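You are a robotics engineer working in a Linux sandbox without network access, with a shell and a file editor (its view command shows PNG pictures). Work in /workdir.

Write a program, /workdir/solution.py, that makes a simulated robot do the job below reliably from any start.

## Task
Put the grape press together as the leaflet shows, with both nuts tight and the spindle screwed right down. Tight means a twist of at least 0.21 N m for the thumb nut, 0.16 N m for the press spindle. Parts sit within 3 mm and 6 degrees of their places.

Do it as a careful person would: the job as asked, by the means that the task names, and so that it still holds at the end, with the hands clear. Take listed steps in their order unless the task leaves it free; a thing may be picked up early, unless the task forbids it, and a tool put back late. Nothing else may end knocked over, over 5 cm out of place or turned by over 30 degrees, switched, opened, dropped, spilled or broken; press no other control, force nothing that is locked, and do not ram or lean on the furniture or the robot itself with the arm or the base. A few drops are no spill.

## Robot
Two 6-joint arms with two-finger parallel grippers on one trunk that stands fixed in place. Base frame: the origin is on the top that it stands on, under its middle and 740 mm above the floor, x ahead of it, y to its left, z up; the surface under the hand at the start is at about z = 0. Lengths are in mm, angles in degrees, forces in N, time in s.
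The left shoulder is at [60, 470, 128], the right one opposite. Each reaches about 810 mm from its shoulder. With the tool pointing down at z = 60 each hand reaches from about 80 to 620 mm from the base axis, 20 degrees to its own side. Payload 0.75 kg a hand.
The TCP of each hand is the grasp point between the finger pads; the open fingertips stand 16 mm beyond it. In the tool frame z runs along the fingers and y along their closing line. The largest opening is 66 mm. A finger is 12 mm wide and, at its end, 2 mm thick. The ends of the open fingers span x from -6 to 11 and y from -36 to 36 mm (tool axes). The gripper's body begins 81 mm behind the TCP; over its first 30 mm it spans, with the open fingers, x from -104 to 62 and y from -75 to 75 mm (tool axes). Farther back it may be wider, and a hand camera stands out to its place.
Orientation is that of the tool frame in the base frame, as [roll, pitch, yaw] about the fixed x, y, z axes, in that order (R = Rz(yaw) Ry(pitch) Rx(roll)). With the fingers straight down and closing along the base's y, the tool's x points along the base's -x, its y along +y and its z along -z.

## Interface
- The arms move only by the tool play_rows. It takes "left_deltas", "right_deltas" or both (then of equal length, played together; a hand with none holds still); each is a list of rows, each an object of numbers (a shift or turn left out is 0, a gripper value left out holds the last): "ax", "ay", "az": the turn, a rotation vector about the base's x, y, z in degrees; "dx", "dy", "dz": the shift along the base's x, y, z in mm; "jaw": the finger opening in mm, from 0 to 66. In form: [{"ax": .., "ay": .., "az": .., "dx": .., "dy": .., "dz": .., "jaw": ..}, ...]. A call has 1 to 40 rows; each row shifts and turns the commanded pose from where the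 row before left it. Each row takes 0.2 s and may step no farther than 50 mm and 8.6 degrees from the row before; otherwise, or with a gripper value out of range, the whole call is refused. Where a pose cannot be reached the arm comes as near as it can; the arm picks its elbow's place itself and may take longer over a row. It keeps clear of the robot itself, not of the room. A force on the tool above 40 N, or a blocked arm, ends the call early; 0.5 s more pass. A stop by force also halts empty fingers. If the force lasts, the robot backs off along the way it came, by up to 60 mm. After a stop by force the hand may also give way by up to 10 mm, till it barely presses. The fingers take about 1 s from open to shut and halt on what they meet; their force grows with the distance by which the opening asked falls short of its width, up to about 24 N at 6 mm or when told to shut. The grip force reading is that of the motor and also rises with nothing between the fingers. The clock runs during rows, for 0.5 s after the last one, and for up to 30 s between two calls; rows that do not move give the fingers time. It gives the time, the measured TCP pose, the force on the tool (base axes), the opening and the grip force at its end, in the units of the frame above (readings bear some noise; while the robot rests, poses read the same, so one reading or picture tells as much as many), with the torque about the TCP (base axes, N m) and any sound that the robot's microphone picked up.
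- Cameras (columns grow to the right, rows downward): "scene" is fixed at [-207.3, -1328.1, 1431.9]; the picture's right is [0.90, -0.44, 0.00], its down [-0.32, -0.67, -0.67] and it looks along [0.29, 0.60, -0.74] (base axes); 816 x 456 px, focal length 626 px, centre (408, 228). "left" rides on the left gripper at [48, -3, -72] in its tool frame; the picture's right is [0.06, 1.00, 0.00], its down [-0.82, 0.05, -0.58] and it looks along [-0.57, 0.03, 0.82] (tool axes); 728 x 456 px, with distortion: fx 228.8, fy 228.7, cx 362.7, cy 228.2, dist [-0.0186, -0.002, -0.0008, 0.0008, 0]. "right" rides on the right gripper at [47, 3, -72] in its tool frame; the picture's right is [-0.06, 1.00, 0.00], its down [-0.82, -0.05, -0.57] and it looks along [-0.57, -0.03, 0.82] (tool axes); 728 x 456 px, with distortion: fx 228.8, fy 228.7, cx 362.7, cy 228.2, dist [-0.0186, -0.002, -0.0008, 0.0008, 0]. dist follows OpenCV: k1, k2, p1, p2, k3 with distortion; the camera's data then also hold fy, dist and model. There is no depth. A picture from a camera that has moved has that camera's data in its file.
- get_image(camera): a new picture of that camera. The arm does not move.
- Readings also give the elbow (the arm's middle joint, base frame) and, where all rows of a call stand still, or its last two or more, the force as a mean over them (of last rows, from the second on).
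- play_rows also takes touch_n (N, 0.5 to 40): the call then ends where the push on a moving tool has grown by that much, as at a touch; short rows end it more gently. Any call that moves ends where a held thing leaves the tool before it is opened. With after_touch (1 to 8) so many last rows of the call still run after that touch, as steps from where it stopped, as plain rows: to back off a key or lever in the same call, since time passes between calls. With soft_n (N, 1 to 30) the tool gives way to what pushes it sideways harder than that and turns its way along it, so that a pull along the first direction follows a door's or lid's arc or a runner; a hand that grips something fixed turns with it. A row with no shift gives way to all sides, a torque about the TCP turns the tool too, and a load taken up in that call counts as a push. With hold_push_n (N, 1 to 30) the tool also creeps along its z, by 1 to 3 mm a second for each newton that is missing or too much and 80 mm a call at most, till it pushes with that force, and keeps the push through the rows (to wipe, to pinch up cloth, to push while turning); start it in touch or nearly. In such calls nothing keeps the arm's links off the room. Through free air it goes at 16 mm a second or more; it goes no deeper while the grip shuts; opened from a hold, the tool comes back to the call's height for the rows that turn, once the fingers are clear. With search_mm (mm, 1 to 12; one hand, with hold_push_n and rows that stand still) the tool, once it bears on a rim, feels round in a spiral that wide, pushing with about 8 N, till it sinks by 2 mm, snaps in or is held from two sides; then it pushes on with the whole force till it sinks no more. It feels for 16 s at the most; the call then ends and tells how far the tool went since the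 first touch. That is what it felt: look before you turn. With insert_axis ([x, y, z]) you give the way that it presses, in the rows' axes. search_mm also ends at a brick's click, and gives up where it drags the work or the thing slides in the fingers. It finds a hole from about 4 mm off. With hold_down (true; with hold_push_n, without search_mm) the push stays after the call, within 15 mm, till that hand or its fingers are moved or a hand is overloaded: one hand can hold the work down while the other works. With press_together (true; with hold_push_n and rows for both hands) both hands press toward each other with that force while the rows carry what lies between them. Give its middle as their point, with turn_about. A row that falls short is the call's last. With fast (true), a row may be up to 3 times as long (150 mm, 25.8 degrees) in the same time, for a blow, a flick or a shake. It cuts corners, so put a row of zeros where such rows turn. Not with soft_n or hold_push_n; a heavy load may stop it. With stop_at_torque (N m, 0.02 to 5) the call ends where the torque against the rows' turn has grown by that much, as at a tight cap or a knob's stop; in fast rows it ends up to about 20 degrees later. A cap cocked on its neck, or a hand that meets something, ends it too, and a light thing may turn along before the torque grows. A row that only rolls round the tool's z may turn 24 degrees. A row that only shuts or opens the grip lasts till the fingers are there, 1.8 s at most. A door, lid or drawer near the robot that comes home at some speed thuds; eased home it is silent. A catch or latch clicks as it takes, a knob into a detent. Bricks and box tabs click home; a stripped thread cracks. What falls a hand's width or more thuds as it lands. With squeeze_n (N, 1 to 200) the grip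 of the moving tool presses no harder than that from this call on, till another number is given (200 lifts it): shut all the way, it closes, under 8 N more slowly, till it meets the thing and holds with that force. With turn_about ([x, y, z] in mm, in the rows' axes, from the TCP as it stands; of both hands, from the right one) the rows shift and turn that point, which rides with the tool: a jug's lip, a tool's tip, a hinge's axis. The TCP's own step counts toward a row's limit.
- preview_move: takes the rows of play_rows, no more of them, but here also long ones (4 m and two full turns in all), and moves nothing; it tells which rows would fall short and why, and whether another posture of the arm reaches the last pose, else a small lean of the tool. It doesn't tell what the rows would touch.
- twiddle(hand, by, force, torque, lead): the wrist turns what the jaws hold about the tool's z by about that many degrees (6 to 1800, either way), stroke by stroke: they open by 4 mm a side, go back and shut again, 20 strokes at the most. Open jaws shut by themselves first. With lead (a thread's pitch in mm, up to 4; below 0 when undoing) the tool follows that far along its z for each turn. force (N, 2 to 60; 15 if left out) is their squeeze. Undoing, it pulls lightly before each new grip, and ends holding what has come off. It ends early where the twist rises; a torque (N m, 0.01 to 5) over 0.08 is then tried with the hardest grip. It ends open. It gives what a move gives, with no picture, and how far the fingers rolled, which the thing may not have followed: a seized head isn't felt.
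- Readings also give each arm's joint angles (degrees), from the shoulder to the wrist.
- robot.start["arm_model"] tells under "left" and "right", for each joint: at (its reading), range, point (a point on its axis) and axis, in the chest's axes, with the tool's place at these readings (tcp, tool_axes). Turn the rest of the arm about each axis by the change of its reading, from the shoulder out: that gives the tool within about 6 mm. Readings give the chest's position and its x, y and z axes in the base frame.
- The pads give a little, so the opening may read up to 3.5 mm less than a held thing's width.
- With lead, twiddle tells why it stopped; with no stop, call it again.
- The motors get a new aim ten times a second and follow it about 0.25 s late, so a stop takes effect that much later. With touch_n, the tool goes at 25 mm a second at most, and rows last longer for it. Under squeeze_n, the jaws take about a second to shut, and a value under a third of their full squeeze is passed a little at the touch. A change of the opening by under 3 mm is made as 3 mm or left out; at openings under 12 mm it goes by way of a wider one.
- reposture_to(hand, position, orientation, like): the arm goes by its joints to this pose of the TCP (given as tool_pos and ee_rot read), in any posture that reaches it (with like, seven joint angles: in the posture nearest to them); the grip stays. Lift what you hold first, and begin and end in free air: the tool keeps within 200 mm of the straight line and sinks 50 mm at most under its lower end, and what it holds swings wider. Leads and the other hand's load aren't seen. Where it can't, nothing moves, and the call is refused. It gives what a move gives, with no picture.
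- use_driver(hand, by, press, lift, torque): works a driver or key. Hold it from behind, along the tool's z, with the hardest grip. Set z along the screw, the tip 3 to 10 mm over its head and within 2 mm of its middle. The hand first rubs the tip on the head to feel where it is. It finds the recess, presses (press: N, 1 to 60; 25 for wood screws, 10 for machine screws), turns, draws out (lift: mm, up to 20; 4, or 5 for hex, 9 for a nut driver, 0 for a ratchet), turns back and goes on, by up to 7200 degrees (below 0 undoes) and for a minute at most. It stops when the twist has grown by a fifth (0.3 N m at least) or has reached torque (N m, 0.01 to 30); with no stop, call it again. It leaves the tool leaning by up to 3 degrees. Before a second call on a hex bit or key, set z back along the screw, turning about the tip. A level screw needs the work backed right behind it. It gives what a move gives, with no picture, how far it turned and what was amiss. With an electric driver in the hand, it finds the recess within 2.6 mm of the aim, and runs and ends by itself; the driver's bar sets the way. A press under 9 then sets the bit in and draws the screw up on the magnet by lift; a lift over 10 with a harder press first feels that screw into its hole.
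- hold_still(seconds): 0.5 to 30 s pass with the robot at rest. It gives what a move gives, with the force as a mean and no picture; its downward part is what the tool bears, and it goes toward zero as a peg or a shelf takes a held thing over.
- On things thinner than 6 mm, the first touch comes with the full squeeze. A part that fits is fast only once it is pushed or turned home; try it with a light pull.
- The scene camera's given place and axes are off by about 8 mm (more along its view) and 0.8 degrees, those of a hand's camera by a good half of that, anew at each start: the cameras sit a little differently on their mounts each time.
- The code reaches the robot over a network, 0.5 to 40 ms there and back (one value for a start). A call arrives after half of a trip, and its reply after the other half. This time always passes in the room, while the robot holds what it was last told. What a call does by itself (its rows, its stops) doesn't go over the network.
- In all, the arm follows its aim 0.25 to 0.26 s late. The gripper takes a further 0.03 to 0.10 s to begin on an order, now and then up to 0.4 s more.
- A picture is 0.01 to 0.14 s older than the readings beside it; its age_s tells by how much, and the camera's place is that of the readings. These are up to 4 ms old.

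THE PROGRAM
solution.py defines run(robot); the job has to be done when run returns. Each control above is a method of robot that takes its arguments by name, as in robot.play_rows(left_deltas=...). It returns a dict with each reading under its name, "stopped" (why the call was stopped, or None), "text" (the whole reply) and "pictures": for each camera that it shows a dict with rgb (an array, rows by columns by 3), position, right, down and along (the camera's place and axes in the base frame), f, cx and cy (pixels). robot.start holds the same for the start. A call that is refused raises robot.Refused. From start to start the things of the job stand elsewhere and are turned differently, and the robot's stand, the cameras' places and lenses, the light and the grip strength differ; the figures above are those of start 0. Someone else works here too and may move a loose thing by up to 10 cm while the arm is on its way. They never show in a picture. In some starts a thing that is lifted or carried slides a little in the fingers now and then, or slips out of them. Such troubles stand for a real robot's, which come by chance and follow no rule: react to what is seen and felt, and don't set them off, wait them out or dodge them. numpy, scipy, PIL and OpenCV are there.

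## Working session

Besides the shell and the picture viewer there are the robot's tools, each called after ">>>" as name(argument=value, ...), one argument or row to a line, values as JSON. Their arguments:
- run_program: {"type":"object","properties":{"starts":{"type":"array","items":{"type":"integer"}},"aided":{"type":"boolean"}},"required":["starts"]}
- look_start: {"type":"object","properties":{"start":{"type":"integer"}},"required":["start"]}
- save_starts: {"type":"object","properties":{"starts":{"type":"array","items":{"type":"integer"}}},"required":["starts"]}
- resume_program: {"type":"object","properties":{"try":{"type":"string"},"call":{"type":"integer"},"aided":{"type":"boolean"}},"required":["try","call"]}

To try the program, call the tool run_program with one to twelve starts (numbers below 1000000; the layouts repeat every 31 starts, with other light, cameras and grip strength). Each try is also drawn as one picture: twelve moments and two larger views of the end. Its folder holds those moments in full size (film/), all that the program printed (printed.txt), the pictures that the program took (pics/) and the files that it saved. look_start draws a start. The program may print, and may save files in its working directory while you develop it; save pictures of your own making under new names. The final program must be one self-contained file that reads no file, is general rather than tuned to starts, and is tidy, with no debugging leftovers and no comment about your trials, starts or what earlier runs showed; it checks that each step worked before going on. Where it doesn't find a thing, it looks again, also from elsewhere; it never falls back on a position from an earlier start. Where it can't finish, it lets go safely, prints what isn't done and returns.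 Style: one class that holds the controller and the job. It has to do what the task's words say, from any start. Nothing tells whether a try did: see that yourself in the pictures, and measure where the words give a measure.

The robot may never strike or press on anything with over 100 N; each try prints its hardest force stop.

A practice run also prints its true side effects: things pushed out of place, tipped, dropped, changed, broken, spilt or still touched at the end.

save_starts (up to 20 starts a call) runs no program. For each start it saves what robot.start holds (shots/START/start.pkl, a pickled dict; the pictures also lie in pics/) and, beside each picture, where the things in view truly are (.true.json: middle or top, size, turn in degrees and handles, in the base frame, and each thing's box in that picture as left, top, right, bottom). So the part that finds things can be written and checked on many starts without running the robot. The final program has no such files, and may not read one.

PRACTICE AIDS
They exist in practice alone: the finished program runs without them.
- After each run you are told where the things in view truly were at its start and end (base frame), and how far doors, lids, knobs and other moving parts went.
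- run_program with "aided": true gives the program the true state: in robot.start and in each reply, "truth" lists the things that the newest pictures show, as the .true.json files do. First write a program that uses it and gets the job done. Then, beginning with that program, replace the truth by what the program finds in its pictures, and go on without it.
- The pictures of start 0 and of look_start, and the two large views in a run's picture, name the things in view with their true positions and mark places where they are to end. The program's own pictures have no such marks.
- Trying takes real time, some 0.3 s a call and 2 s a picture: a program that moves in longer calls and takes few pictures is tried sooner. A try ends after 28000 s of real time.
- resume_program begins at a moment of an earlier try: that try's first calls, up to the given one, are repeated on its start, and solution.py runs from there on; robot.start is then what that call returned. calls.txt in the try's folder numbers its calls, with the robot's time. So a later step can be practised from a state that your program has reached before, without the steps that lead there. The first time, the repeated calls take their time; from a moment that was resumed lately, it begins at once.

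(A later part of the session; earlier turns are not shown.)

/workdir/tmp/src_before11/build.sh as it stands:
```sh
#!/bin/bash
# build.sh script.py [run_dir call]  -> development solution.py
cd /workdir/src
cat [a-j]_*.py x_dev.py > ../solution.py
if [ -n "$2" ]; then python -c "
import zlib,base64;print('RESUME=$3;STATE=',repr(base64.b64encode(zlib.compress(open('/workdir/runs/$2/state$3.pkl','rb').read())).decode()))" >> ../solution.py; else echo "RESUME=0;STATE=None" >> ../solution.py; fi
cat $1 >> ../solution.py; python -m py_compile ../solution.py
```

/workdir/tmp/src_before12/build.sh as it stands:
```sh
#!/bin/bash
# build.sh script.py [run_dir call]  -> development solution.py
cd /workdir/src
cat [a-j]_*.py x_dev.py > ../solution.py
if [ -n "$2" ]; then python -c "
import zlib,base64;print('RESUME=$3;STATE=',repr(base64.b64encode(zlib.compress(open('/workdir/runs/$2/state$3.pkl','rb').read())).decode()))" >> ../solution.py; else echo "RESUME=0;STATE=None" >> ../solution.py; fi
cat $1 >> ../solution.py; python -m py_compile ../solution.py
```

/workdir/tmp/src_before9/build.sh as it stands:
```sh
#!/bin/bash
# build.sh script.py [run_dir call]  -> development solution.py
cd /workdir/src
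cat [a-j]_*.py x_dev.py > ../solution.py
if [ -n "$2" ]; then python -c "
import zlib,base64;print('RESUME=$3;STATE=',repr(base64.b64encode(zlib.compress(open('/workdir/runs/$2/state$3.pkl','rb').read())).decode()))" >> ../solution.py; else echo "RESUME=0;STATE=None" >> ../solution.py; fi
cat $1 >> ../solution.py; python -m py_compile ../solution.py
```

```bash
cd /workdir/src; cat s1.py; ./build.sh s1.py; cd ../dev; OMP_NUM_THREADS=1 timeout 400 python mock.py 3 2>&1 | tail -5
```

```text
MOST_TRIES = 7
def script(d):
    if not STATE: d.prepare(); d.mark('stock')
    CUR.n = 1
    d.assemble(d.steps())
    for a in sorted(d.arms.values(), key=lambda arm: arm.parked): d.stand_down(a)
    d.scene('pan', 'stave', 'hoop', 'plate', 'bar', 'drain')
3 OK 49s dra.r17/12:2 sta.l28/10:3 sta.l28/10:4 sta.l12/20:2 sta.r12/10:2 sta.r12/20:1 sta.r12/0:2 sta.r12/10:1 sta.r12/0:1 sta.l12/10:2 sta.l12/10:1 sta.l12/0:1 sta.l12/0:1 hoo.l19/1:2 pre.r34/20:2 bea.l32/1:0 thu.l30/10:1 Sl10 thu.l30/23:5 Sl0 spi.r11.5/47:16> spi.r9/0:2 Sl0
```

>>> run_program(
  starts=[4,5,8,10,0,1,2,13],
  aided=true,
)

```text
start 4: the program ran to its end; ended at 1625 s after 1042 calls; force stops 0; side effects: gp nut is still touched; picture: runs/044_start4/film.png
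truly, at the start (base frame, mm): grape press pan middle [389.0, -6.0, 94.0], turned -11.0 degrees; drain board middle [549.0, -232.0, 17.0], turned -100.0 degrees; oak stave middle [278.0, 266.0, 51.0], turned -90.0 degrees; oak stave middle [278.0, 220.0, 51.0], turned -90.0 degrees; oak stave middle [278.0, 174.0, 51.0], turned -90.0 degrees; oak stave middle [332.0, 266.0, 51.0], turned -90.0 degrees; oak stave middle [332.0, 220.0, 51.0], turned -90.0 degrees; oak stave middle [332.0, 174.0, 51.0], turned -90.0 degrees; oak stave middle [301.0, -194.0, 51.0], turned -87.0 degrees; oak stave middle [303.0, -240.0, 51.0], turned -87.0 degrees; oak stave middle [306.0, -286.0, 51.0], turned -87.0 degrees; oak stave middle [355.0, -191.0, 51.0], turned -87.0 degrees; oak stave middle [357.0, -237.0, 51.0], turned -87.0 degrees; oak stave middle [360.0, -283.0, 51.0], turned -87.0 degrees; basket hoop middle [464.0, 243.0, 9.0], turned -81.0 degrees; pressing plate middle [549.0, -417.0, 43.0], turned -111.0 degrees
truly, at the end (base frame, mm): grape press pan middle [389.0, -6.0, 94.0], turned -11.0 degrees; oak stave middle [368.0, 72.0, 69.0], turned 19.0 degrees; oak stave middle [437.0, 59.0, 69.0], turned -41.0 degrees; oak stave middle [457.0, 28.0, 69.0], turned -70.0 degrees; oak stave middle [323.0, 18.0, 69.0], turned 79.0 degrees; oak stave middle [405.0, 74.0, 69.0], turned -11.0 degrees; oak stave middle [339.0, 51.0, 69.0], turned -131.0 degrees; oak stave middle [461.0, -8.0, 69.0], turned 79.0 degrees; oak stave middle [325.0, -18.0, 69.0], turned -71.0 degrees; oak stave middle [379.0, -63.0, 69.0], turned 170.0 degrees; oak stave middle [444.0, -41.0, 69.0], turned -132.0 degrees; oak stave middle [414.0, -61.0, 69.0], turned -159.0 degrees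; oak stave middle [346.0, -48.0, 69.0], turned 140.0 degrees; basket hoop middle [393.0, 6.0, 109.0], turned -58.0 degrees; pressing plate middle [392.0, 7.0, 83.0], turned -73.0 degrees; press crossbar middle [391.0, 5.0, 164.0], turned -11.0 degrees
Setback: the pan was not found.
Setback: the beam does not go in.
Setback: the place for the thumb nut is out of reach.
Setback: there is no place to put the thumb nut down.
Setback: there is no place to put the thumb nut down.
Setback: there is no place to put the thumb nut down.
Setback: there is no place to put the thumb nut down.
Setback: there is no place to put the thumb nut down.
Setback: there is no place to put the thumb nut down.
Setback: there is no place to put the thumb nut down.
FAILED 1042 RuntimeError('a step was tried too often')

start 5: the program ran to its end; ended at 1161 s after 832 calls; force stops 6, the hardest at 41 N; side effects: none; picture: runs/044_start5/film.png
truly, at the start (base frame, mm): grape press pan middle [401.0, 101.0, 94.0], turned 175.0 degrees; drain board middle [496.0, -169.0, 17.0], turned -83.0 degrees; oak stave middle [265.0, 375.0, 51.0], turned -93.0 degrees; oak stave middle [262.0, 329.0, 51.0], turned -93.0 degrees; oak stave middle [260.0, 283.0, 51.0], turned -93.0 degrees; oak stave middle [319.0, 372.0, 51.0], turned -93.0 degrees; oak stave middle [316.0, 326.0, 51.0], turned -93.0 degrees; oak stave middle [314.0, 280.0, 51.0], turned -93.0 degrees; oak stave middle [254.0, -123.0, 51.0], turned -59.0 degrees; oak stave middle [277.0, -163.0, 51.0], turned -59.0 degrees; oak stave middle [301.0, -202.0, 51.0], turned -59.0 degrees; oak stave middle [300.0, -96.0, 51.0], turned -59.0 degrees; oak stave middle [324.0, -135.0, 51.0], turned -59.0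 degrees; oak stave middle [347.0, -175.0, 51.0], turned -59.0 degrees; basket hoop middle [460.0, 394.0, 9.0], turned 11.0 degrees; pressing plate middle [466.0, -333.0, 43.0], turned 169.0 degrees
truly, at the end (base frame, mm): grape press pan middle [400.0, 102.0, 94.0], turned 174.0 degrees; oak stave middle [407.0, 160.0, 69.0], turned -6.0 degrees; oak stave middle [358.0, 34.0, 69.0], turned -36.0 degrees; oak stave middle [342.0, 132.0, 69.0], turned -127.0 degrees; oak stave middle [371.0, 155.0, 69.0], turned 24.0 degrees; oak stave middle [440.0, 147.0, 69.0], turned -35.0 degrees; oak stave middle [463.0, 119.0, 69.0], turned -66.0 degrees; oak stave middle [335.0, 63.0, 69.0], turned -66.0 degrees; oak stave middle [456.0, 49.0, 69.0], turned -126.0 degrees; oak stave middle [330.0, 99.0, 69.0], turned -96.0 degrees; oak stave middle [392.0, 21.0, 69.0], turned -6.0 degrees; oak stave middle [428.0, 27.0, 69.0], turned -156.0 degrees; oak stave middle [469.0, 83.0, 69.0], turned -97.0 degrees; basket hoop middle [399.0, 89.0, 109.0], turned -33.0 degrees; pressing plate middle [401.0, 90.0, 83.0], turned 84.0 degrees; press crossbar middle [396.0, 81.0, 187.0], turned 169.0 degrees
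Setback: the beam does not go in.
Setback: the place for the beam is out of reach.
Setback: the arm was stopped on its way.
Setback: the arm was stopped on its way.
Setback: the beam slipped out of the fingers.
Setback: the beam has moved.
Setback: no grasp takes the beam to its place.
Setback: no grasp takes the beam to its place.
FAILED 832 RuntimeError('a step was tried too often')

start 8: the program ran to its end; ended at 1993 s after 1097 calls; force stops 0; side effects: none; picture: runs/044_start8/film.png
truly, at the start (base frame, mm): grape press pan middle [434.0, -126.0, 94.0], turned 88.0 degrees; drain board middle [466.0, -393.0, 17.0], turned -90.0 degrees; oak stave middle [136.0, 110.0, 51.0], turned -65.0 degrees; oak stave middle [155.0, 68.0, 51.0], turned -65.0 degrees; oak stave middle [175.0, 26.0, 51.0], turned -65.0 degrees; oak stave middle [185.0, 133.0, 51.0], turned -65.0 degrees; oak stave middle [204.0, 91.0, 51.0], turned -65.0 degrees; oak stave middle [224.0, 49.0, 51.0], turned -65.0 degrees; oak stave middle [302.0, -323.0, 51.0], turned -92.0 degrees; oak stave middle [301.0, -369.0, 51.0], turned -92.0 degrees; oak stave middle [299.0, -415.0, 51.0], turned -92.0 degrees; oak stave middle [356.0, -325.0, 51.0], turned -92.0 degrees; oak stave middle [355.0, -371.0, 51.0], turned -92.0 degrees; oak stave middle [353.0, -417.0, 51.0], turned -92.0 degrees; basket hoop middle [486.0, 251.0, 9.0], turned 92.0 degrees; pressing plate middle [435.0, -609.0, 43.0], turned -73.0 degrees
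truly, at the end (base frame, mm): grape press pan middle [432.0, -129.0, 94.0], turned 85.0 degrees; oak stave middle [416.0, -198.0, 69.0], turned 175.0 degrees; oak stave middle [461.0, -71.0, 69.0], turned 146.0 degrees; oak stave middle [485.0, -98.0, 69.0], turned -65.0 degrees; oak stave middle [382.0, -186.0, 69.0], turned 146.0 degrees; oak stave middle [451.0, -192.0, 69.0], turned -155.0 degrees; oak stave middle [492.0, -134.0, 69.0], turned -95.0 degrees; oak stave middle [427.0, -59.0, 69.0], turned -5.0 degrees; oak stave middle [479.0, -168.0, 69.0], turned -125.0 degrees; oak stave middle [358.0, -158.0, 69.0], turned -64.0 degrees; oak stave middle [351.0, -122.0, 69.0], turned -95.0 degrees; basket hoop middle [422.0, -126.0, 109.0], turned 147.0 degrees; pressing plate middle [420.0, -127.0, 83.0], turned -19.0 degrees; press crossbar middle [422.0, -128.0, 164.0], turned -95.0 degrees; thumb nut middle [412.0, -243.0, 175.0], turned -32.0 degrees; thumb nut middle [431.0, -13.0, 175.0], turned 106.0 degrees
Setback: the fingers did not get round the thumb nut.

start 10: the program ran to its end; ended at 1841 s after 1019 calls; force stops 0; side effects: none; picture: runs/044_start10/film.png
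truly, at the start (base frame, mm): grape press pan middle [374.0, 39.0, 94.0], turned -90.0 degrees; drain board middle [435.0, -186.0, 17.0], turned -118.0 degrees; oak stave middle [114.0, 288.0, 51.0], turned -99.0 degrees; oak stave middle [107.0, 242.0, 51.0], turned -99.0 degrees; oak stave middle [101.0, 197.0, 51.0], turned -99.0 degrees; oak stave middle [168.0, 280.0, 51.0], turned -99.0 degrees; oak stave middle [161.0, 234.0, 51.0], turned -99.0 degrees; oak stave middle [154.0, 189.0, 51.0], turned -99.0 degrees; oak stave middle [239.0, -139.0, 51.0], turned -119.0 degrees; oak stave middle [216.0, -179.0, 51.0], turned -119.0 degrees; oak stave middle [194.0, -219.0, 51.0], turned -119.0 degrees; oak stave middle [286.0, -165.0, 51.0], turned -119.0 degrees; oak stave middle [263.0, -205.0, 51.0], turned -119.0 degrees; oak stave middle [241.0, -246.0, 51.0], turned -119.0 degrees; basket hoop middle [425.0, 290.0, 9.0], turned -90.0 degrees; pressing plate middle [405.0, -386.0, 43.0], turned -15.0 degrees
truly, at the end (base frame, mm): grape press pan middle [375.0, 40.0, 94.0], turned -90.0 degrees; oak stave middle [351.0, 100.0, 69.0], turned 30.0 degrees; oak stave middle [385.0, 110.0, 69.0], turned -179.0 degrees; oak stave middle [446.0, 76.0, 69.0], turned -60.0 degrees; oak stave middle [456.0, 40.0, 69.0], turned -89.0 degrees; oak stave middle [325.0, 75.0, 69.0], turned -120.0 degrees; oak stave middle [386.0, -30.0, 69.0], turned -180.0 degrees; oak stave middle [351.0, -21.0, 69.0], turned 150.0 degrees; oak stave middle [316.0, 40.0, 69.0], turned -90.0 degrees; oak stave middle [325.0, 5.0, 69.0], turned -60.0 degrees; basket hoop middle [386.0, 40.0, 109.0], turned -177.0 degrees; pressing plate middle [386.0, 42.0, 83.0], turned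 15.0 degrees; press crossbar middle [386.0, 40.0, 164.0], turned 91.0 degrees; thumb nut middle [387.0, -75.0, 175.0], turned 20.0 degrees; thumb nut middle [385.0, 155.0, 175.0], turned -62.0 degrees; press spindle middle [386.0, 40.0, 167.0], turned 152.0 degrees
Setback: the fingers did not get round the thumb nut.

start 0: the program ran to its end; ended at 2166 s after 1188 calls; force stops 0; side effects: none; picture: runs/044_start0/film.png
truly, at the start (base frame, mm): grape press pan middle [370.0, -117.0, 94.0], turned -95.0 degrees; drain board middle [478.0, -384.0, 17.0], turned 18.0 degrees; oak stave middle [191.0, 150.0, 51.0], turned -55.0 degrees; oak stave middle [218.0, 112.0, 51.0], turned -55.0 degrees; oak stave middle [244.0, 75.0, 51.0], turned -55.0 degrees; oak stave middle [235.0, 181.0, 51.0], turned -55.0 degrees; oak stave middle [262.0, 143.0, 51.0], turned -55.0 degrees; oak stave middle [288.0, 106.0, 51.0], turned -55.0 degrees; oak stave middle [293.0, -326.0, 51.0], turned -78.0 degrees; oak stave middle [303.0, -370.0, 51.0], turned -78.0 degrees; oak stave middle [313.0, -415.0, 51.0], turned -78.0 degrees; oak stave middle [346.0, -314.0, 51.0], turned -78.0 degrees; oak stave middle [356.0, -359.0, 51.0], turned -78.0 degrees; oak stave middle [366.0, -404.0, 51.0], turned -78.0 degrees; basket hoop middle [458.0, 128.0, 9.0], turned -90.0 degrees; pressing plate middle [428.0, -632.0, 43.0], turned 34.0 degrees
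truly, at the end (base frame, mm): grape press pan middle [369.0, -119.0, 94.0], turned -97.0 degrees; oak stave middle [338.0, -176.0, 69.0], turned 143.0 degrees; oak stave middle [408.0, -184.0, 69.0], turned 23.0 degrees; oak stave middle [310.0, -111.0, 69.0], turned -97.0 degrees; oak stave middle [389.0, -51.0, 69.0], turned -7.0 degrees; oak stave middle [372.0, -189.0, 69.0], turned 174.0 degrees; oak stave middle [436.0, -162.0, 69.0], turned -127.0 degrees; oak stave middle [445.0, -92.0, 69.0], turned 113.0 degrees; oak stave middle [450.0, -128.0, 69.0], turned 84.0 degrees; oak stave middle [422.0, -64.0, 69.0], turned -37.0 degrees; oak stave middle [316.0, -147.0, 69.0], turned 113.0 degrees; basket hoop middle [381.0, -121.0, 109.0], turned -169.0 degrees; pressing plate middle [381.0, -119.0, 83.0], turned 94.0 degrees; press crossbar middle [381.0, -120.0, 164.0], turned 83.0 degrees; thumb nut middle [366.0, -234.0, 175.0], turned 166.0 degrees; thumb nut middle [394.0, -6.0, 175.0], turned 132.0 degrees
Setback: the pressing plate has moved.
Setback: a place is out of reach.
Setback: the fingers did not get round the thumb nut.
Setback: the spindle is not seen on its thread.
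Setback: the spindle does not sit in its place.

start 1: the program ran to its end; ended at 1952 s after 1039 calls; force stops 0; side effects: none; picture: runs/044_start1/film.png
truly, at the start (base frame, mm): grape press pan middle [374.0, -125.0, 94.0], turned 82.0 degrees; drain board middle [425.0, -418.0, 17.0], turned 122.0 degrees; oak stave middle [193.0, 156.0, 51.0], turned -75.0 degrees; oak stave middle [205.0, 112.0, 51.0], turned -75.0 degrees; oak stave middle [217.0, 67.0, 51.0], turned -75.0 degrees; oak stave middle [245.0, 170.0, 51.0], turned -75.0 degrees; oak stave middle [257.0, 126.0, 51.0], turned -75.0 degrees; oak stave middle [269.0, 82.0, 51.0], turned -75.0 degrees; oak stave middle [243.0, -315.0, 51.0], turned -87.0 degrees; oak stave middle [245.0, -361.0, 51.0], turned -87.0 degrees; oak stave middle [248.0, -407.0, 51.0], turned -87.0 degrees; oak stave middle [297.0, -312.0, 51.0], turned -87.0 degrees; oak stave middle [299.0, -358.0, 51.0], turned -87.0 degrees; oak stave middle [302.0, -404.0, 51.0], turned -87.0 degrees; basket hoop middle [458.0, 133.0, 9.0], turned 9.0 degrees; pressing plate middle [458.0, -614.0, 43.0], turned -178.0 degrees
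truly, at the end (base frame, mm): grape press pan middle [373.0, -128.0, 94.0], turned 81.0 degrees; oak stave middle [318.0, -180.0, 69.0], turned 140.0 degrees; oak stave middle [337.0, -61.0, 69.0], turned -159.0 degrees; oak stave middle [308.0, -82.0, 69.0], turned -128.0 degrees; oak stave middle [293.0, -116.0, 69.0], turned -99.0 degrees; oak stave middle [406.0, -71.0, 69.0], turned -39.0 degrees; oak stave middle [387.0, -192.0, 69.0], turned 21.0 degrees; oak stave middle [416.0, -170.0, 69.0], turned -129.0 degrees; oak stave middle [296.0, -151.0, 69.0], turned -69.0 degrees; oak stave middle [351.0, -195.0, 69.0], turned 170.0 degrees; oak stave middle [431.0, -137.0, 69.0], turned -99.0 degrees; oak stave middle [427.0, -101.0, 69.0], turned 111.0 degrees; oak stave middle [373.0, -57.0, 69.0], turned -9.0 degrees; basket hoop middle [364.0, -125.0, 109.0], turned 56.0 degrees; pressing plate middle [363.0, -126.0, 83.0], turned -102.0 degrees; press crossbar middle [363.0, -125.0, 164.0], turned 81.0 degrees
Setback: the fingers did not get round the thumb nut.
Setback: the arm was stopped on its way.

start 2: the program ran to its end; ended at 1531 s after 812 calls; force stops 0; side effects: none; picture: runs/044_start2/film.png
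truly, at the start (base frame, mm): grape press pan middle [287.0, 41.0, 94.0], turned -175.0 degrees; drain board middle [399.0, -166.0, 17.0], turned -97.0 degrees; oak stave middle [203.0, 314.0, 51.0], turned -75.0 degrees; oak stave middle [216.0, 269.0, 51.0], turned -75.0 degrees; oak stave middle [228.0, 225.0, 51.0], turned -75.0 degrees; oak stave middle [256.0, 328.0, 51.0], turned -75.0 degrees; oak stave middle [268.0, 284.0, 51.0], turned -75.0 degrees; oak stave middle [280.0, 239.0, 51.0], turned -75.0 degrees; oak stave middle [245.0, -195.0, 51.0], turned -90.0 degrees; oak stave middle [245.0, -241.0, 51.0], turned -90.0 degrees; oak stave middle [245.0, -287.0, 51.0], turned -90.0 degrees; oak stave middle [299.0, -195.0, 51.0], turned -90.0 degrees; oak stave middle [299.0, -241.0, 51.0], turned -90.0 degrees; oak stave middle [299.0, -287.0, 51.0], turned -90.0 degrees; basket hoop middle [451.0, 320.0, 9.0], turned 88.0 degrees; pressing plate middle [492.0, -361.0, 43.0], turned -104.0 degrees
truly, at the end (base frame, mm): grape press pan middle [283.0, 44.0, 94.0], turned -178.0 degrees; oak stave middle [281.0, 104.0, 69.0], turned 2.0 degrees; oak stave middle [343.0, 69.0, 69.0], turned -58.0 degrees; oak stave middle [246.0, 93.0, 69.0], turned -148.0 degrees; oak stave middle [354.0, 35.0, 69.0], turned -89.0 degrees; oak stave middle [317.0, 94.0, 69.0], turned 151.0 degrees; oak stave middle [222.0, 66.0, 69.0], turned -118.0 degrees; oak stave middle [224.0, -3.0, 69.0], turned -58.0 degrees; oak stave middle [345.0, 0.0, 69.0], turned -118.0 degrees; oak stave middle [321.0, -26.0, 69.0], turned 32.0 degrees; oak stave middle [213.0, 31.0, 69.0], turned 92.0 degrees; oak stave middle [251.0, -29.0, 69.0], turned 152.0 degrees; oak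 stave middle [286.0, -37.0, 69.0], turned -179.0 degrees; basket hoop middle [283.0, 34.0, 109.0], turned 56.0 degrees; pressing plate middle [284.0, 34.0, 83.0], turned -27.0 degrees; press crossbar middle [283.0, 32.0, 164.0], turned 2.0 degrees
Setback: the spindle does not sit in its place.
Setback: no grasp takes the spindle to its place.
Setback: no grasp takes the spindle to its place.
Setback: no grasp takes the spindle to its place.
Setback: no grasp takes the spindle to its place.
Setback: no grasp takes the spindle to its place.
Setback: no grasp takes the spindle to its place.
Setback: no grasp takes the spindle to its place.
FAILED 812 RuntimeError('a step was tried too often')

start 13: the program ran to its end; ended at 1285 s after 875 calls; force stops 18, the hardest at 40 N; side effects: gp beam is still touched; picture: runs/044_start13/film.png
truly, at the start (base frame, mm): grape press pan middle [347.0, -37.0, 94.0], turned -91.0 degrees; drain board middle [469.0, -262.0, 17.0], turned -86.0 degrees; oak stave middle [288.0, 253.0, 51.0], turned -95.0 degrees; oak stave middle [284.0, 207.0, 51.0], turned -95.0 degrees; oak stave middle [280.0, 161.0, 51.0], turned -95.0 degrees; oak stave middle [342.0, 248.0, 51.0], turned -95.0 degrees; oak stave middle [338.0, 202.0, 51.0], turned -95.0 degrees; oak stave middle [334.0, 156.0, 51.0], turned -95.0 degrees; oak stave middle [306.0, -224.0, 51.0], turned -93.0 degrees; oak stave middle [304.0, -270.0, 51.0], turned -93.0 degrees; oak stave middle [301.0, -316.0, 51.0], turned -93.0 degrees; oak stave middle [360.0, -227.0, 51.0], turned -93.0 degrees; oak stave middle [358.0, -273.0, 51.0], turned -93.0 degrees; oak stave middle [355.0, -319.0, 51.0], turned -93.0 degrees; basket hoop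 middle [521.0, 272.0, 9.0], turned -6.0 degrees; pressing plate middle [556.0, -431.0, 43.0], turned -129.0 degrees
truly, at the end (base frame, mm): grape press pan middle [346.0, -36.0, 94.0], turned -91.0 degrees; oak stave middle [394.0, 23.0, 69.0], turned -31.0 degrees; oak stave middle [324.0, 25.0, 69.0], turned 29.0 degrees; oak stave middle [298.0, -1.0, 69.0], turned -121.0 degrees; oak stave middle [288.0, -36.0, 69.0], turned -91.0 degrees; oak stave middle [359.0, 34.0, 69.0], turned -2.0 degrees; oak stave middle [321.0, -96.0, 69.0], turned 149.0 degrees; oak stave middle [427.0, -38.0, 69.0], turned -91.0 degrees; oak stave middle [417.0, -73.0, 69.0], turned -121.0 degrees; oak stave middle [391.0, -98.0, 69.0], turned 29.0 degrees; oak stave middle [355.0, -107.0, 69.0], turned 179.0 degrees; oak stave middle [419.0, -3.0, 69.0], turned -60.0 degrees; basket hoop middle [358.0, -37.0, 109.0], turned -103.0 degrees; pressing plate middle [358.0, -34.0, 83.0], turned -84.0 degrees; press crossbar middle [359.0, -30.0, 233.0], turned 93.0 degrees; thumb nut middle [186.0, 252.0, 7.0], turned -91.0 degrees
Setback: the pressing plate has moved.
Setback: the beam does not go in.
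Setback: there is no place to put the beam down.
Setback: there is no place to put the beam down.
Setback: there is no place to put the beam down.
Setback: there is no place to put the beam down.
Setback: there is no place to put the beam down.
Setback: there is no place to put the beam down.
Setback: there is no place to put the beam down.
FAILED 875 RuntimeError('a step was tried too often')
```

```bash
cd /workdir/dev; for s in 4 5 13 2; do python sm.py 044_start$s | awk 'NR==1 || !/ stave /' | cut -c1-520; done; ls -d ../runs/044*
```

```text
# 044_start4
 152 +152 stock  t=372 cpu=159  !!the pan was not found.
 182 + 30 drain  t=409 cpu=161  [drain r w17 t11 c0.7] 24.4 38.6 L4 9.0 -0.6
 628 + 30 hoop   t=976 cpu=241  [hoop l w19 t1 c2.9] 21.7 39.5 blind L6 6.8 1.3
 661 + 33 pressing t=1038 cpu=254  [press r w34 t20 c1.2] 22.5 39.8 blind L4 71.8 -0.7
 971 +310 beam   t=1529 cpu=475  [beam l w32 t20 c2.4] 21.0 38.1 L2 38.7 38.6 38.6 47.3 L2 39.6 39.6 39.6 48.8 L1 30.1 30.1 L6 29.9 29.9 L5 30.9 30.9 26.5 L4 L1 37.8 37.7 37.7 45.5 L4 L2 37.2 37.1 37.1 46.8 L4 31.3 31.3 L4 L3 36.9 36.8 36.8 48.1 L7 L3 34.0 29.2 29.2 L1 L3 L3 38.4 38.4 38.4 47.4 L1 L2 29.3 29.3 L4 37.8 37.8 37.8 46.5 L4 38.0 38.1 38.1 46.6 !!the beam does not go in. -0.6 [beam l w32 t25 c2.8] 19.8 35.7 blind L3 39.5 39.4 39.4 44.1 L
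1042 + 71 end    t=1616 cpu=503  [thumb l w30 t1 c0.4] 21.5 28.0 L4 8.5 8.4 8.4 19.8 19.8 L3 10.7 10.2 10.2 19.8 20.6 L3 12.4 11.3 11.3 20.8 20.8 L3 16.4 22.4 L3 12.6 10.6 10.6 23.6 23.6 !!the place for the thumb nut is out of reach. !!there is no place to put the thumb nut down. !!there is no place to put the thumb nut down. !!there is no place to put the thumb nut down. !!there is no place to put the thumb nut down. !!there is no place to put the
# 044_start5
  79 + 79 stock  t=198 cpu=85 
 109 + 30 drain  t=231 cpu=87  [drain r w17 t29 c2.4] 24.8 41.1 L4 9.3 0.8
 525 + 29 hoop   t=746 cpu=155  [hoop l w19 t0 c2.6] 21.6 38.6 L5 8.7 5.7 5.8
 551 + 26 pressing t=792 cpu=164  [press r w34 t42 c3.5] 23.5 39.6 L1 67.9 1.2
 832 +281 end    t=1148 cpu=262  [beam l w32 t10 c1.2] 22.1 38.2 L2 39.1 39.1 39.1 44.1 L2 39.1 38.9 38.9 42.8 46.0 L4 31.2 31.2 L2 39.1 39.2 39.2 45.5 L5 L0 34.1 32.3 32.3 L3 29.9 29.9 L5 L4 38.9 39.0 39.0 46.2 L4 L1 33.6 32.9 32.9 L2 L0 38.6 38.6 38.6 45.3 L0 38.9 39.0 39.0 48.5 L2 39.9 39.9 39.9 43.2 L5 L5 39.9 39.9 39.9 44.3 L7 L2 39.1 39.2 39.2 42.7 47.5 L4 39.4 39.5 39.5 42.8 47.2 !!the beam does not go in. -1.0 [beam l w32 t0 c1.6] 18.8 33.9
# 044_start13
  79 + 79 stock  t=205 cpu=95 
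 109 + 30 drain  t=241 cpu=97  [drain r w17 t2 c0.1] 22.5 38.9 L7 9.6 5.1 0.7
 544 + 43 hoop   t=817 cpu=176  [hoop l w19 t1 c3.1] 20.2 40.5 L11 8.1 6.4 6.2
 604 + 60 pressing t=912 cpu=200  [press r w34 t10 c0.6] !!the pressing plate has moved. [press r w34 t20 c1.0] 23.3 41.8 blind L3 76.3 74.3 74.3 86.0 L3 L0 71.9 -1.0
 875 +271 end    t=1282 cpu=348  [beam l w32 t25 c2.4] 17.4 36.4 L6 39.1 39.0 39.0 47.9 L1 38.9 38.9 38.9 43.7 L5 38.8 38.5 38.5 42.5 47.8 L2 26.0 26.0 25.3 <660 the force on the tool passed its limit> <665 the force on the tool passed its limit> <668 the force on the tool passed its limit> <669 the force on the tool passed its limit> L12 <672 the force on the tool passed its limit> <674 the force on the tool passed its limit> <675 the force on the
# 044_start2
  79 + 79 stock  t=199 cpu=81 
 108 + 29 drain  t=231 cpu=83  [drain r w17 t2 c1.4] 24.1 43.3 L5 12.1 2.9 1.2
 449 + 27 hoop   t=693 cpu=150  [hoop l w19 t0 c2.6] 21.9 36.4 L4 7.9 5.9 5.6
 489 + 40 pressing t=765 cpu=168  [press r w34 t10 c1.5] 22.1 41.1 blind L4 L4 72.1 0.1
 561 + 72 beam   t=865 cpu=187  [beam l w32 t1 c0.9] 19.0 37.3 L3 38.3 38.3 38.3 43.3 L4 38.8 38.8 38.8 41.1 43.0 45.6 L2 36.3 29.5 29.5 L3 38.6 38.6 38.6 44.2 L1 33.5 33.5 L3 L0 30.9 30.9 0.8
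 587 + 26 thumb  t=902 cpu=191  [thumb l w30 t19 c2.0] 22.2 32.1 L2 11.0 -1.3 -1.3 -1.0
 675 + 88 thumb  t=1164 cpu=200  stance left 12 g175.7 g175.3 g173.6 g172.5 g171.2 g170.5 stop g168.1 tw0.21 tw0.33 tw0.39 g168.1 tw0.32 tw0.38
 710 + 35 thumb  t=1213 cpu=206  [thumb l w30 t37 c3.3] 20.4 36.5 L2 13.2 13.2 13.2 20.6 20.6 L2 4.4 4.4 0.3
 756 + 46 thumb  t=1394 cpu=215  stance left 6 g176.4 g175. g174.3 g172.3 g170.8 stop g167.8 tw0.32 tw0.38
 812 + 56 end    t=1499 cpu=276  [spind r w9 t155 c5.1] 22.7 37.8 L4 30.8 0.3 !!the spindle does not sit in its place. !!no grasp takes the spindle to its place. !!no grasp takes the spindle to its place. !!no grasp takes the spindle to its place. !!no grasp takes the spindle to its place. !!no grasp takes the spindle to its place. !!no grasp takes the spindle to its place. !!no grasp takes the spindle to its place. !!FAILED 812 RuntimeError('a ste
../runs/044_start0
../runs/044_start1
../runs/044_start10
../runs/044_start13
../runs/044_start2
../runs/044_start4
../runs/044_start5
../runs/044_start8
```

```bash
cd /workdir/dev; ./lg 044_start4 'pick beam' 150 | grep -v "height\|truth" | head -60; grep "truth" ../runs/044_start4/log.txt | grep -i "bar\|beam" | head -5 | cut -c1-250
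```

```text
661 pick beam left at [453.4 419.    0.1] w 32 tilt 20 cost 2.4 to [394.4   6.4 149. ]
674   gap 31.7
676   sight True grip change [-0.   0.1  0.7  0.2 -0.3  0.1] on base [ -1.1  -2.9 205.2   0.4   0.    0.2] tilt 0.4
678   sight True grip change [-0.   0.1  0.7  0.3 -1.1 -0. ] on base [ -0.7  -1.5 191.5   0.3   0.    0. ] tilt 0.2
680   line_up 2 calls; miss [ 0.   0.3 -0.5] ang [-0.2 -0.4 -0.3] 
684   sight True grip change [ 0.   0.1  0.7  0.3 -0.4 -0.1] on base [ -1.9   1.9 197.9  -0.6  -0.3   0.3] tilt 0.5
686   line_up 2 calls; miss [-0.   0.4 -0.8] ang [-0.3  0.1  0.3] 
692   sight True grip change [ 0. -0. -0.  0. -0. -0.] on base [  0.7  -0.  198.7  -0.5  -0.1   0.3] tilt 0.8
693   line_up 1 calls; miss [ 0.1  0.3 -0.4] ang [-0.6 -0.2 -0.3] 
695   sight True grip change [-0.  0. -0. -0. -0. -0.] on base  tilt 4.9
695   threaded False [-116.9    0.5   41.3  112.1    0.3   20.2]
698   sight True grip change [ 0.  0.  0.  0.  0. -0.] on base [  1.5  -1.3 195.3  -0.7   1.4  -0. ] tilt 1.2
704   line_up 6 calls; miss [-0.5  0.3 -1.2] ang [-0.9 -0.1  0.2] 
706   sight True grip change [ 0. -0.  0. -0. -0. -0.] on base  tilt 4.1
706   threaded False [-115.2   -0.2   38.4  114.1    0.2   20.6]
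709   sight True grip change [ 0. -0.  0.  0.  0.  0.] on base [ -0.8  -0.1 199.3  -0.5   1.2  -0.1] tilt 0.9
714   line_up 5 calls; miss [-0.1 -0.1 -0. ] ang [-1.  -0.2  0.1] 
716   sight True grip change [ 0.2  0.3 -0.7 -0.3  2.  -0.1] on base  tilt 2.1
716   threaded True [-115.5    1.1   36.3  114.3    3.    26.5]
720   sight True grip change [ 0. -0. -0. -0.  0.  0.] on base [ -4.1   2.5 178.1  -0.6   7.1  -0.1] tilt 7.2
724   line_up 4 calls; miss [ 0.2  0.4 -0.3] ang [-1.  -0.1  0.3] 
726   sight True grip change [ 0. -0.  0. -0. -0. -0.] on base [  2.6   1.6 195.1  -0.5   0.4   1. ] tilt 0.5
727   line_up 1 calls; miss [-0.2  0.1 -0.4] ang [-0.6  0.3  0.1] 
733   sight True grip change [-0.  0. -0. -0. -0. -0.] on base [ -5.6   2.9 197.4  -1.3  -0.3  -0. ] tilt 0.5
737   line_up 4 calls; miss [-0.3 -0.2 -0.1] ang [-1.2  0.1  0.4] 
739   sight True grip change [ 0.  0.  0.  0. -0.  0.] on base [  0.6   3.6 191.4  -1.    0.    0.3] tilt 0.4
741   line_up 2 calls; miss [ 0.1  0.1 -0. ] ang [-1.5  0.2 -0.1] 
746   sight True grip change [ 0.  0. -0.  0.  0.  0.] on base [ -0.6  -0.1 198.   -1.   -0.3  -0.3] tilt 0.5
750   line_up 4 calls; miss [-0.3  0.5 -1.2] ang [-0.9 -0.  -0.4] 
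752   sight True grip change [-0.1  0.1  0.1  0.2 -3.5 -0.2] on base  tilt 3.0
752   threaded False [-114.9   -1.9   25.4  114.8   -3.4   37.5]
755   sight True grip change [ 0.  0. -0. -0. -0.  0.] on base [ -3.6   0.3 193.    0.7  -1.3  -0.2] tilt 1.7
759   line_up 4 calls; miss [-0.4  0.3 -1. ] ang [-0.8  0.4  0.9] 
761   sight True grip change [ 0. -0. -0. -0.  0.  0.] on base [  1.7  -0.9 193.7   0.2   0.9   0.3] tilt 0.4
764   line_up 3 calls; miss [ 0.2 -0.2  0.6] ang [-1. -0.  0.] 
769   sight True grip change [ 0.  0.  0.  0.  0. -0.] on base [ -0.1   5.5 199.5  -1.6   0.2   0.1] tilt 1.6
776   line_up 7 calls; miss [-0.2  0.3 -0.6] ang [-0.1 -0.2 -0.6] 
778   sight True grip change [ 0. -0.  0. -0.  0.  0.] on base [  0.7  -0.1 189.6   0.1   0.1  -0.6] tilt 0.4
781   line_up 3 calls; miss [ 0.3  0.4 -0.3] ang [-1.   0.   0.3] 
784   sight True grip change [ 0.8  0.  -0.8  0.1 -3.3 -0. ] on base  tilt 3.2
784   threaded False [-115.6   -1.8   24.2  114.2   -2.5   34.9]
788   sight True grip change [ 0.  0.  0.  0. -0. -0.] on base [  4.8   1.3 195.5  -0.3   0.1  -0.1] tilt 0.7
789   line_up 1 calls; miss [-0.3 -0.4  0.3] ang [-1.1  0.4  0.4] 
791   sight True grip change [ 0.  0. -0.  0.  0. -0.] on base [ -4.4   2.4 194.3  -0.5  -0.1   0.4] tilt 0.9
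794   line_up 3 calls; miss [0.3 0.1 0.1] ang [-1.4 -0.3  0.8] 
796   sight True grip change [-0.  0. -0.  0. -0. -0.] on base [  0.5   4.  200.4  -1.1  -0.5   0.7] tilt 1.7
799   line_up 3 calls; miss [ 0.1  0.2 -0.1] ang [-0.4  0.2  0.5] 
804   sight True grip change [-0.  0.  0. -0. -0.  0.] on base [  0.7   3.8 197.3  -0.7   0.4   0.8] tilt 1.0
805   line_up 1 calls; miss [-0.2  0.3 -0.9] ang [-1.3  0.1  0.2] 
807   sight True grip change [ 0.  0. -0. -0.  0.  0.] on base [ -2.1  -1.4 199.5  -1.2  -0.2   0.2] tilt 1.6
809   line_up 2 calls; miss [ 0.1 -0.1  0.3] ang [-0.6  0.2  0.2] 
811   sight True grip change [ 0.   0.  -0.2 -0.1 -4.  -0. ] on base  tilt 3.8
811   threaded False [-114.3   -2.6   22.8  115.3   -2.2   36.1]
814   sight True grip change [ 0. -0. -0. -0. -0.  0.] on base [  0.7  -0.8 196.8   0.   -0.7  -0.1] tilt 1.2
818   line_up 4 calls; miss [-0.  -0.5  0.8] ang [-0.3 -0.5 -0.3] 
823   sight True grip change [ 0. -0. -0. -0. -0.  0.] on base [  0.8  -0.9 196.8  -0.5   0.2  -0. ] tilt 0.8
827   line_up 4 calls; miss [ 0.2  0.5 -0.6] ang [-0.8 -0.1 -0.4] 
!! Setback: the beam does not go in.
830 RECOVER
== trouble call 830 t=1310 cpu=385
```

```bash
cd /workdir/dev; for s in 8 10 0 1; do python sm.py 044_start$s | awk 'NR==1 || !/ stave /' | cut -c1-420 | grep -v "drain\|stock"; done
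```

```text
# 044_start8
 569 + 35 hoop   t=821 cpu=156  [hoop l w19 t42 c6.2] 18.4 33.4 L10 1.6 0.2
 602 + 33 pressing t=889 cpu=172  [press r w34 t0 c0.1] 23.1 37.7 blind L3 67.0 2.5 -0.2
 654 + 52 beam   t=961 cpu=176  [beam l w32 t10 c3.5] 21.2 37.7 0.3 [beam r w32 t0 c2.0] 20.8 34.8 L4 29.5 29.5 1.4
 682 + 28 thumb  t=1000 cpu=179  [thumb l w30 t24 c3.5] 21.6 31.5 L3 1.4 1.4 1.6 1.6
 846 +164 thumb  t=1385 cpu=191  stance right 20 g174.6 g173.5 g172.1 g171.1 g169.9 g168.6 g167.4 stop g168. tw-0.12 tw-0.08 tw0.01 tw-0.01 tw0.13 tw0.25 tw0.34 tw0.39 g168. tw0.18 tw-0.04 tw-0.06 tw0.02 tw0.04 tw0.08 tw0.25 tw0.31 tw0.41
 896 + 50 thumb  t=1457 cpu=202  [thumb l w30 t21 c2.5] 23.4 -0.8 [thumb r w30 t0 c0.3] 18.5 33.9 L2 2.2 2.2 -2.4
 966 + 70 thumb  t=1661 cpu=215  stance right 0 g174.5 g173.4 g171.3 g170.7 g168.1 stop g167.7 !!the fingers did not get round the thumb nut. stance right 0 g167.3 g167.8 tw0.28 tw0.33 tw0.45
1024 + 58 spindle t=1749 cpu=242  [spind r w9 t37 c1.4] 21.5 36.8 L4 L2 39.5 39.6 39.6 44.1 L2 40.0 39.8 39.8 40.3 43.6 L8 L3 32.2 -1.9
1090 + 66 spindle t=1980 cpu=255  stance right 2 g138.5 g136.8 g134.6 g131.2 g129.7 stop g128.6 tw0.30 tw0.15
1097 +  7 end    t=1993 cpu=256 
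# 044_start10
 619 + 26 hoop   t=879 cpu=169  [hoop l w19 t1 c2.8] 20.7 35.9 L3 11.8 5.2 0.8
 651 + 32 pressing t=943 cpu=184  [press r w34 t30 c2.3] 23.8 42.0 blind L1 60.6 -0.3
 677 + 26 beam   t=984 cpu=187  [beam l w32 t10 c1.7] 19.8 36.1 L1 21.1 21.1 1.5
 710 + 33 thumb  t=1025 cpu=192  [thumb l w30 t0 c0.4] 22.3 30.3 L1 11.3 11.1 11.1 18.6 18.6 L4 6.4 6.4 -0.6
 774 + 64 thumb  t=1220 cpu=204  stance left 0 g177. g173.6 g172.1 g170.3 g168.7 stop g169.1 !!the fingers did not get round the thumb nut. stance left 0 g169.6 g169.4 tw0.34 tw0.32
 832 + 58 thumb  t=1301 cpu=213  [thumb l w30 t29 c6.0] 21.1 29.4 L2 10.7 10.6 10.6 22.4 22.4 L7 12.2 12.3 12.3 12.2 19.0 19.7 L7 -0.7 -0.7 -1.1
 892 + 60 thumb  t=1506 cpu=223  stance right 6 g176. g175.4 g173.8 g172. g170.5 stop g169.2 tw0.02 tw0.02 tw0.23 tw0.25 tw0.37 tw0.40
 928 + 36 spindle t=1556 cpu=237  [spind r w9 t37 c1.1] 20.8 38.4 L6 L3 L1 28.5 -0.0
1014 + 86 spindle t=1834 cpu=254  stance left 12 g138.8 g136.8 g134.4 g132. g129.8 stop g128. tw0.31 tw0.21 g127.6 tw0.19 tw0.16 tw0.33
1019 +  5 end    t=1841 cpu=254 
# 044_start0
 495 + 24 hoop   t=763 cpu=147  [hoop l w19 t30 c5.2] 22.3 38.6 L2 7.3 0.8
 559 + 64 pressing t=870 cpu=177  [press r w34 t1 c0.1] !!the pressing plate has moved. [press r w34 t10 c0.6] 23.8 40.6 blind L4 L5 L6 72.6 -0.0
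 697 +138 beam   t=1031 cpu=204  [beam l w28 t20 c15.3] 15.8 33.0 -1.8 [beam r w32 t10 c3.3] !!a place is out of reach. [beam r w32 t20 c3.9] 22.4 38.8 L5 39.9 39.8 39.8 47.5 L1 30.9 30.9 L4 30.7 30.7 L5 31.1 31.1 L6 L0 38.8 38.8 38.8 47.6 L3 32.7 32.7 L5 33.2 33.2 L3 32.5 32.5 L2 38.2 38.2 38.2 47.4 L4 32.3 32.3 0.2
 730 + 33 thumb  t=1070 cpu=209  [thumb l w30 t20 c2.3] 24.3 30.2 L6 11.6 -1.1 -1.1 -1.0
 836 +106 thumb  t=1363 cpu=220  stance right 16 g175.8 g174.3 g172. g171.1 g169.7 g168.1 stop g167.2 tw0.31 tw0.38 g167.7 tw0.31 tw0.43
 884 + 48 thumb  t=1431 cpu=229  [thumb l w30 t24 c6.5] 21.9 -0.2 [thumb r w30 t10 c3.3] 15.5 18.1 37.4 L4 6.0 6.0 -0.2
 948 + 64 thumb  t=1623 cpu=241  stance right 0 g175.7 g174.5 g172.9 g171.6 g170.3 stop g168.6 !!the fingers did not get round the thumb nut. stance right 0 g168.6 g168.4 tw0.28 tw0.34 tw0.30
 994 + 46 spindle t=1696 cpu=259  [spind r w9 t26 c7.9] 23.4 38.7 -0.3 [spind r w9 t156 c5.0] 24.4 40.0 L2 L0 31.3 -0.7
1121 +127 spindle t=1939 cpu=357  stance right 0 !!the spindle is not seen on its thread. stance right 0 !!the spindle does not sit in its place. [spind r w9 t24 c4.3] 54.7 70.6 L2 40.9 40.9 40.9 45.1 L3 41.8 42.0 42.0 45.4 L3 L2 L0 40.4 40.3 40.3 47.7 L6 40.6 40.3 40.3 44.6 L3 41.1 41.1 41.1 46.7 L2 L2 41.4 41.3 41.3 47.1 L4 L3 33.4 -1.6
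1183 + 62 spindle t=2160 cpu=370  stance right 0 g137.9 g137. g134. g131.7 g129.5 stop g128.3 tw0.25 tw0.13
1188 +  5 end    t=2166 cpu=370 
# 044_start1
 619 + 26 hoop   t=879 cpu=169  [hoop l w19 t1 c2.8] 20.7 35.9 L3 11.8 5.2 0.8
 651 + 32 pressing t=943 cpu=184  [press r w34 t30 c2.3] 23.8 42.0 blind L1 60.6 -0.3
 677 + 26 beam   t=984 cpu=187  [beam l w32 t10 c1.7] 19.8 36.1 L1 21.1 21.1 1.5
 710 + 33 thumb  t=1025 cpu=192  [thumb l w30 t0 c0.4] 22.3 30.3 L1 11.3 11.1 11.1 18.6 18.6 L4 6.4 6.4 -0.6
 774 + 64 thumb  t=1220 cpu=204  stance left 0 g177. g173.6 g172.1 g170.3 g168.7 stop g169.1 !!the fingers did not get round the thumb nut. stance left 0 g169.6 g169.4 tw0.34 tw0.32
 832 + 58 thumb  t=1301 cpu=213  [thumb l w30 t29 c6.0] 21.1 29.4 L2 10.7 10.6 10.6 22.4 22.4 L7 12.2 12.3 12.3 12.2 19.0 19.7 L7 -0.7 -0.7 -1.1
 892 + 60 thumb  t=1506 cpu=223  stance right 6 g176. g175.4 g173.8 g172. g170.5 stop g169.2 tw0.02 tw0.02 tw0.23 tw0.25 tw0.37 tw0.40
 928 + 36 spindle t=1556 cpu=237  [spind r w9 t37 c1.1] 20.8 38.4 L6 L3 L1 28.5 -0.0
1014 + 86 spindle t=1834 cpu=254  stance left 12 g138.8 g136.8 g134.4 g132. g129.8 stop g128. tw0.31 tw0.21 g127.6 tw0.19 tw0.16 tw0.33
1019 +  5 end    t=1841 cpu=254 
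```

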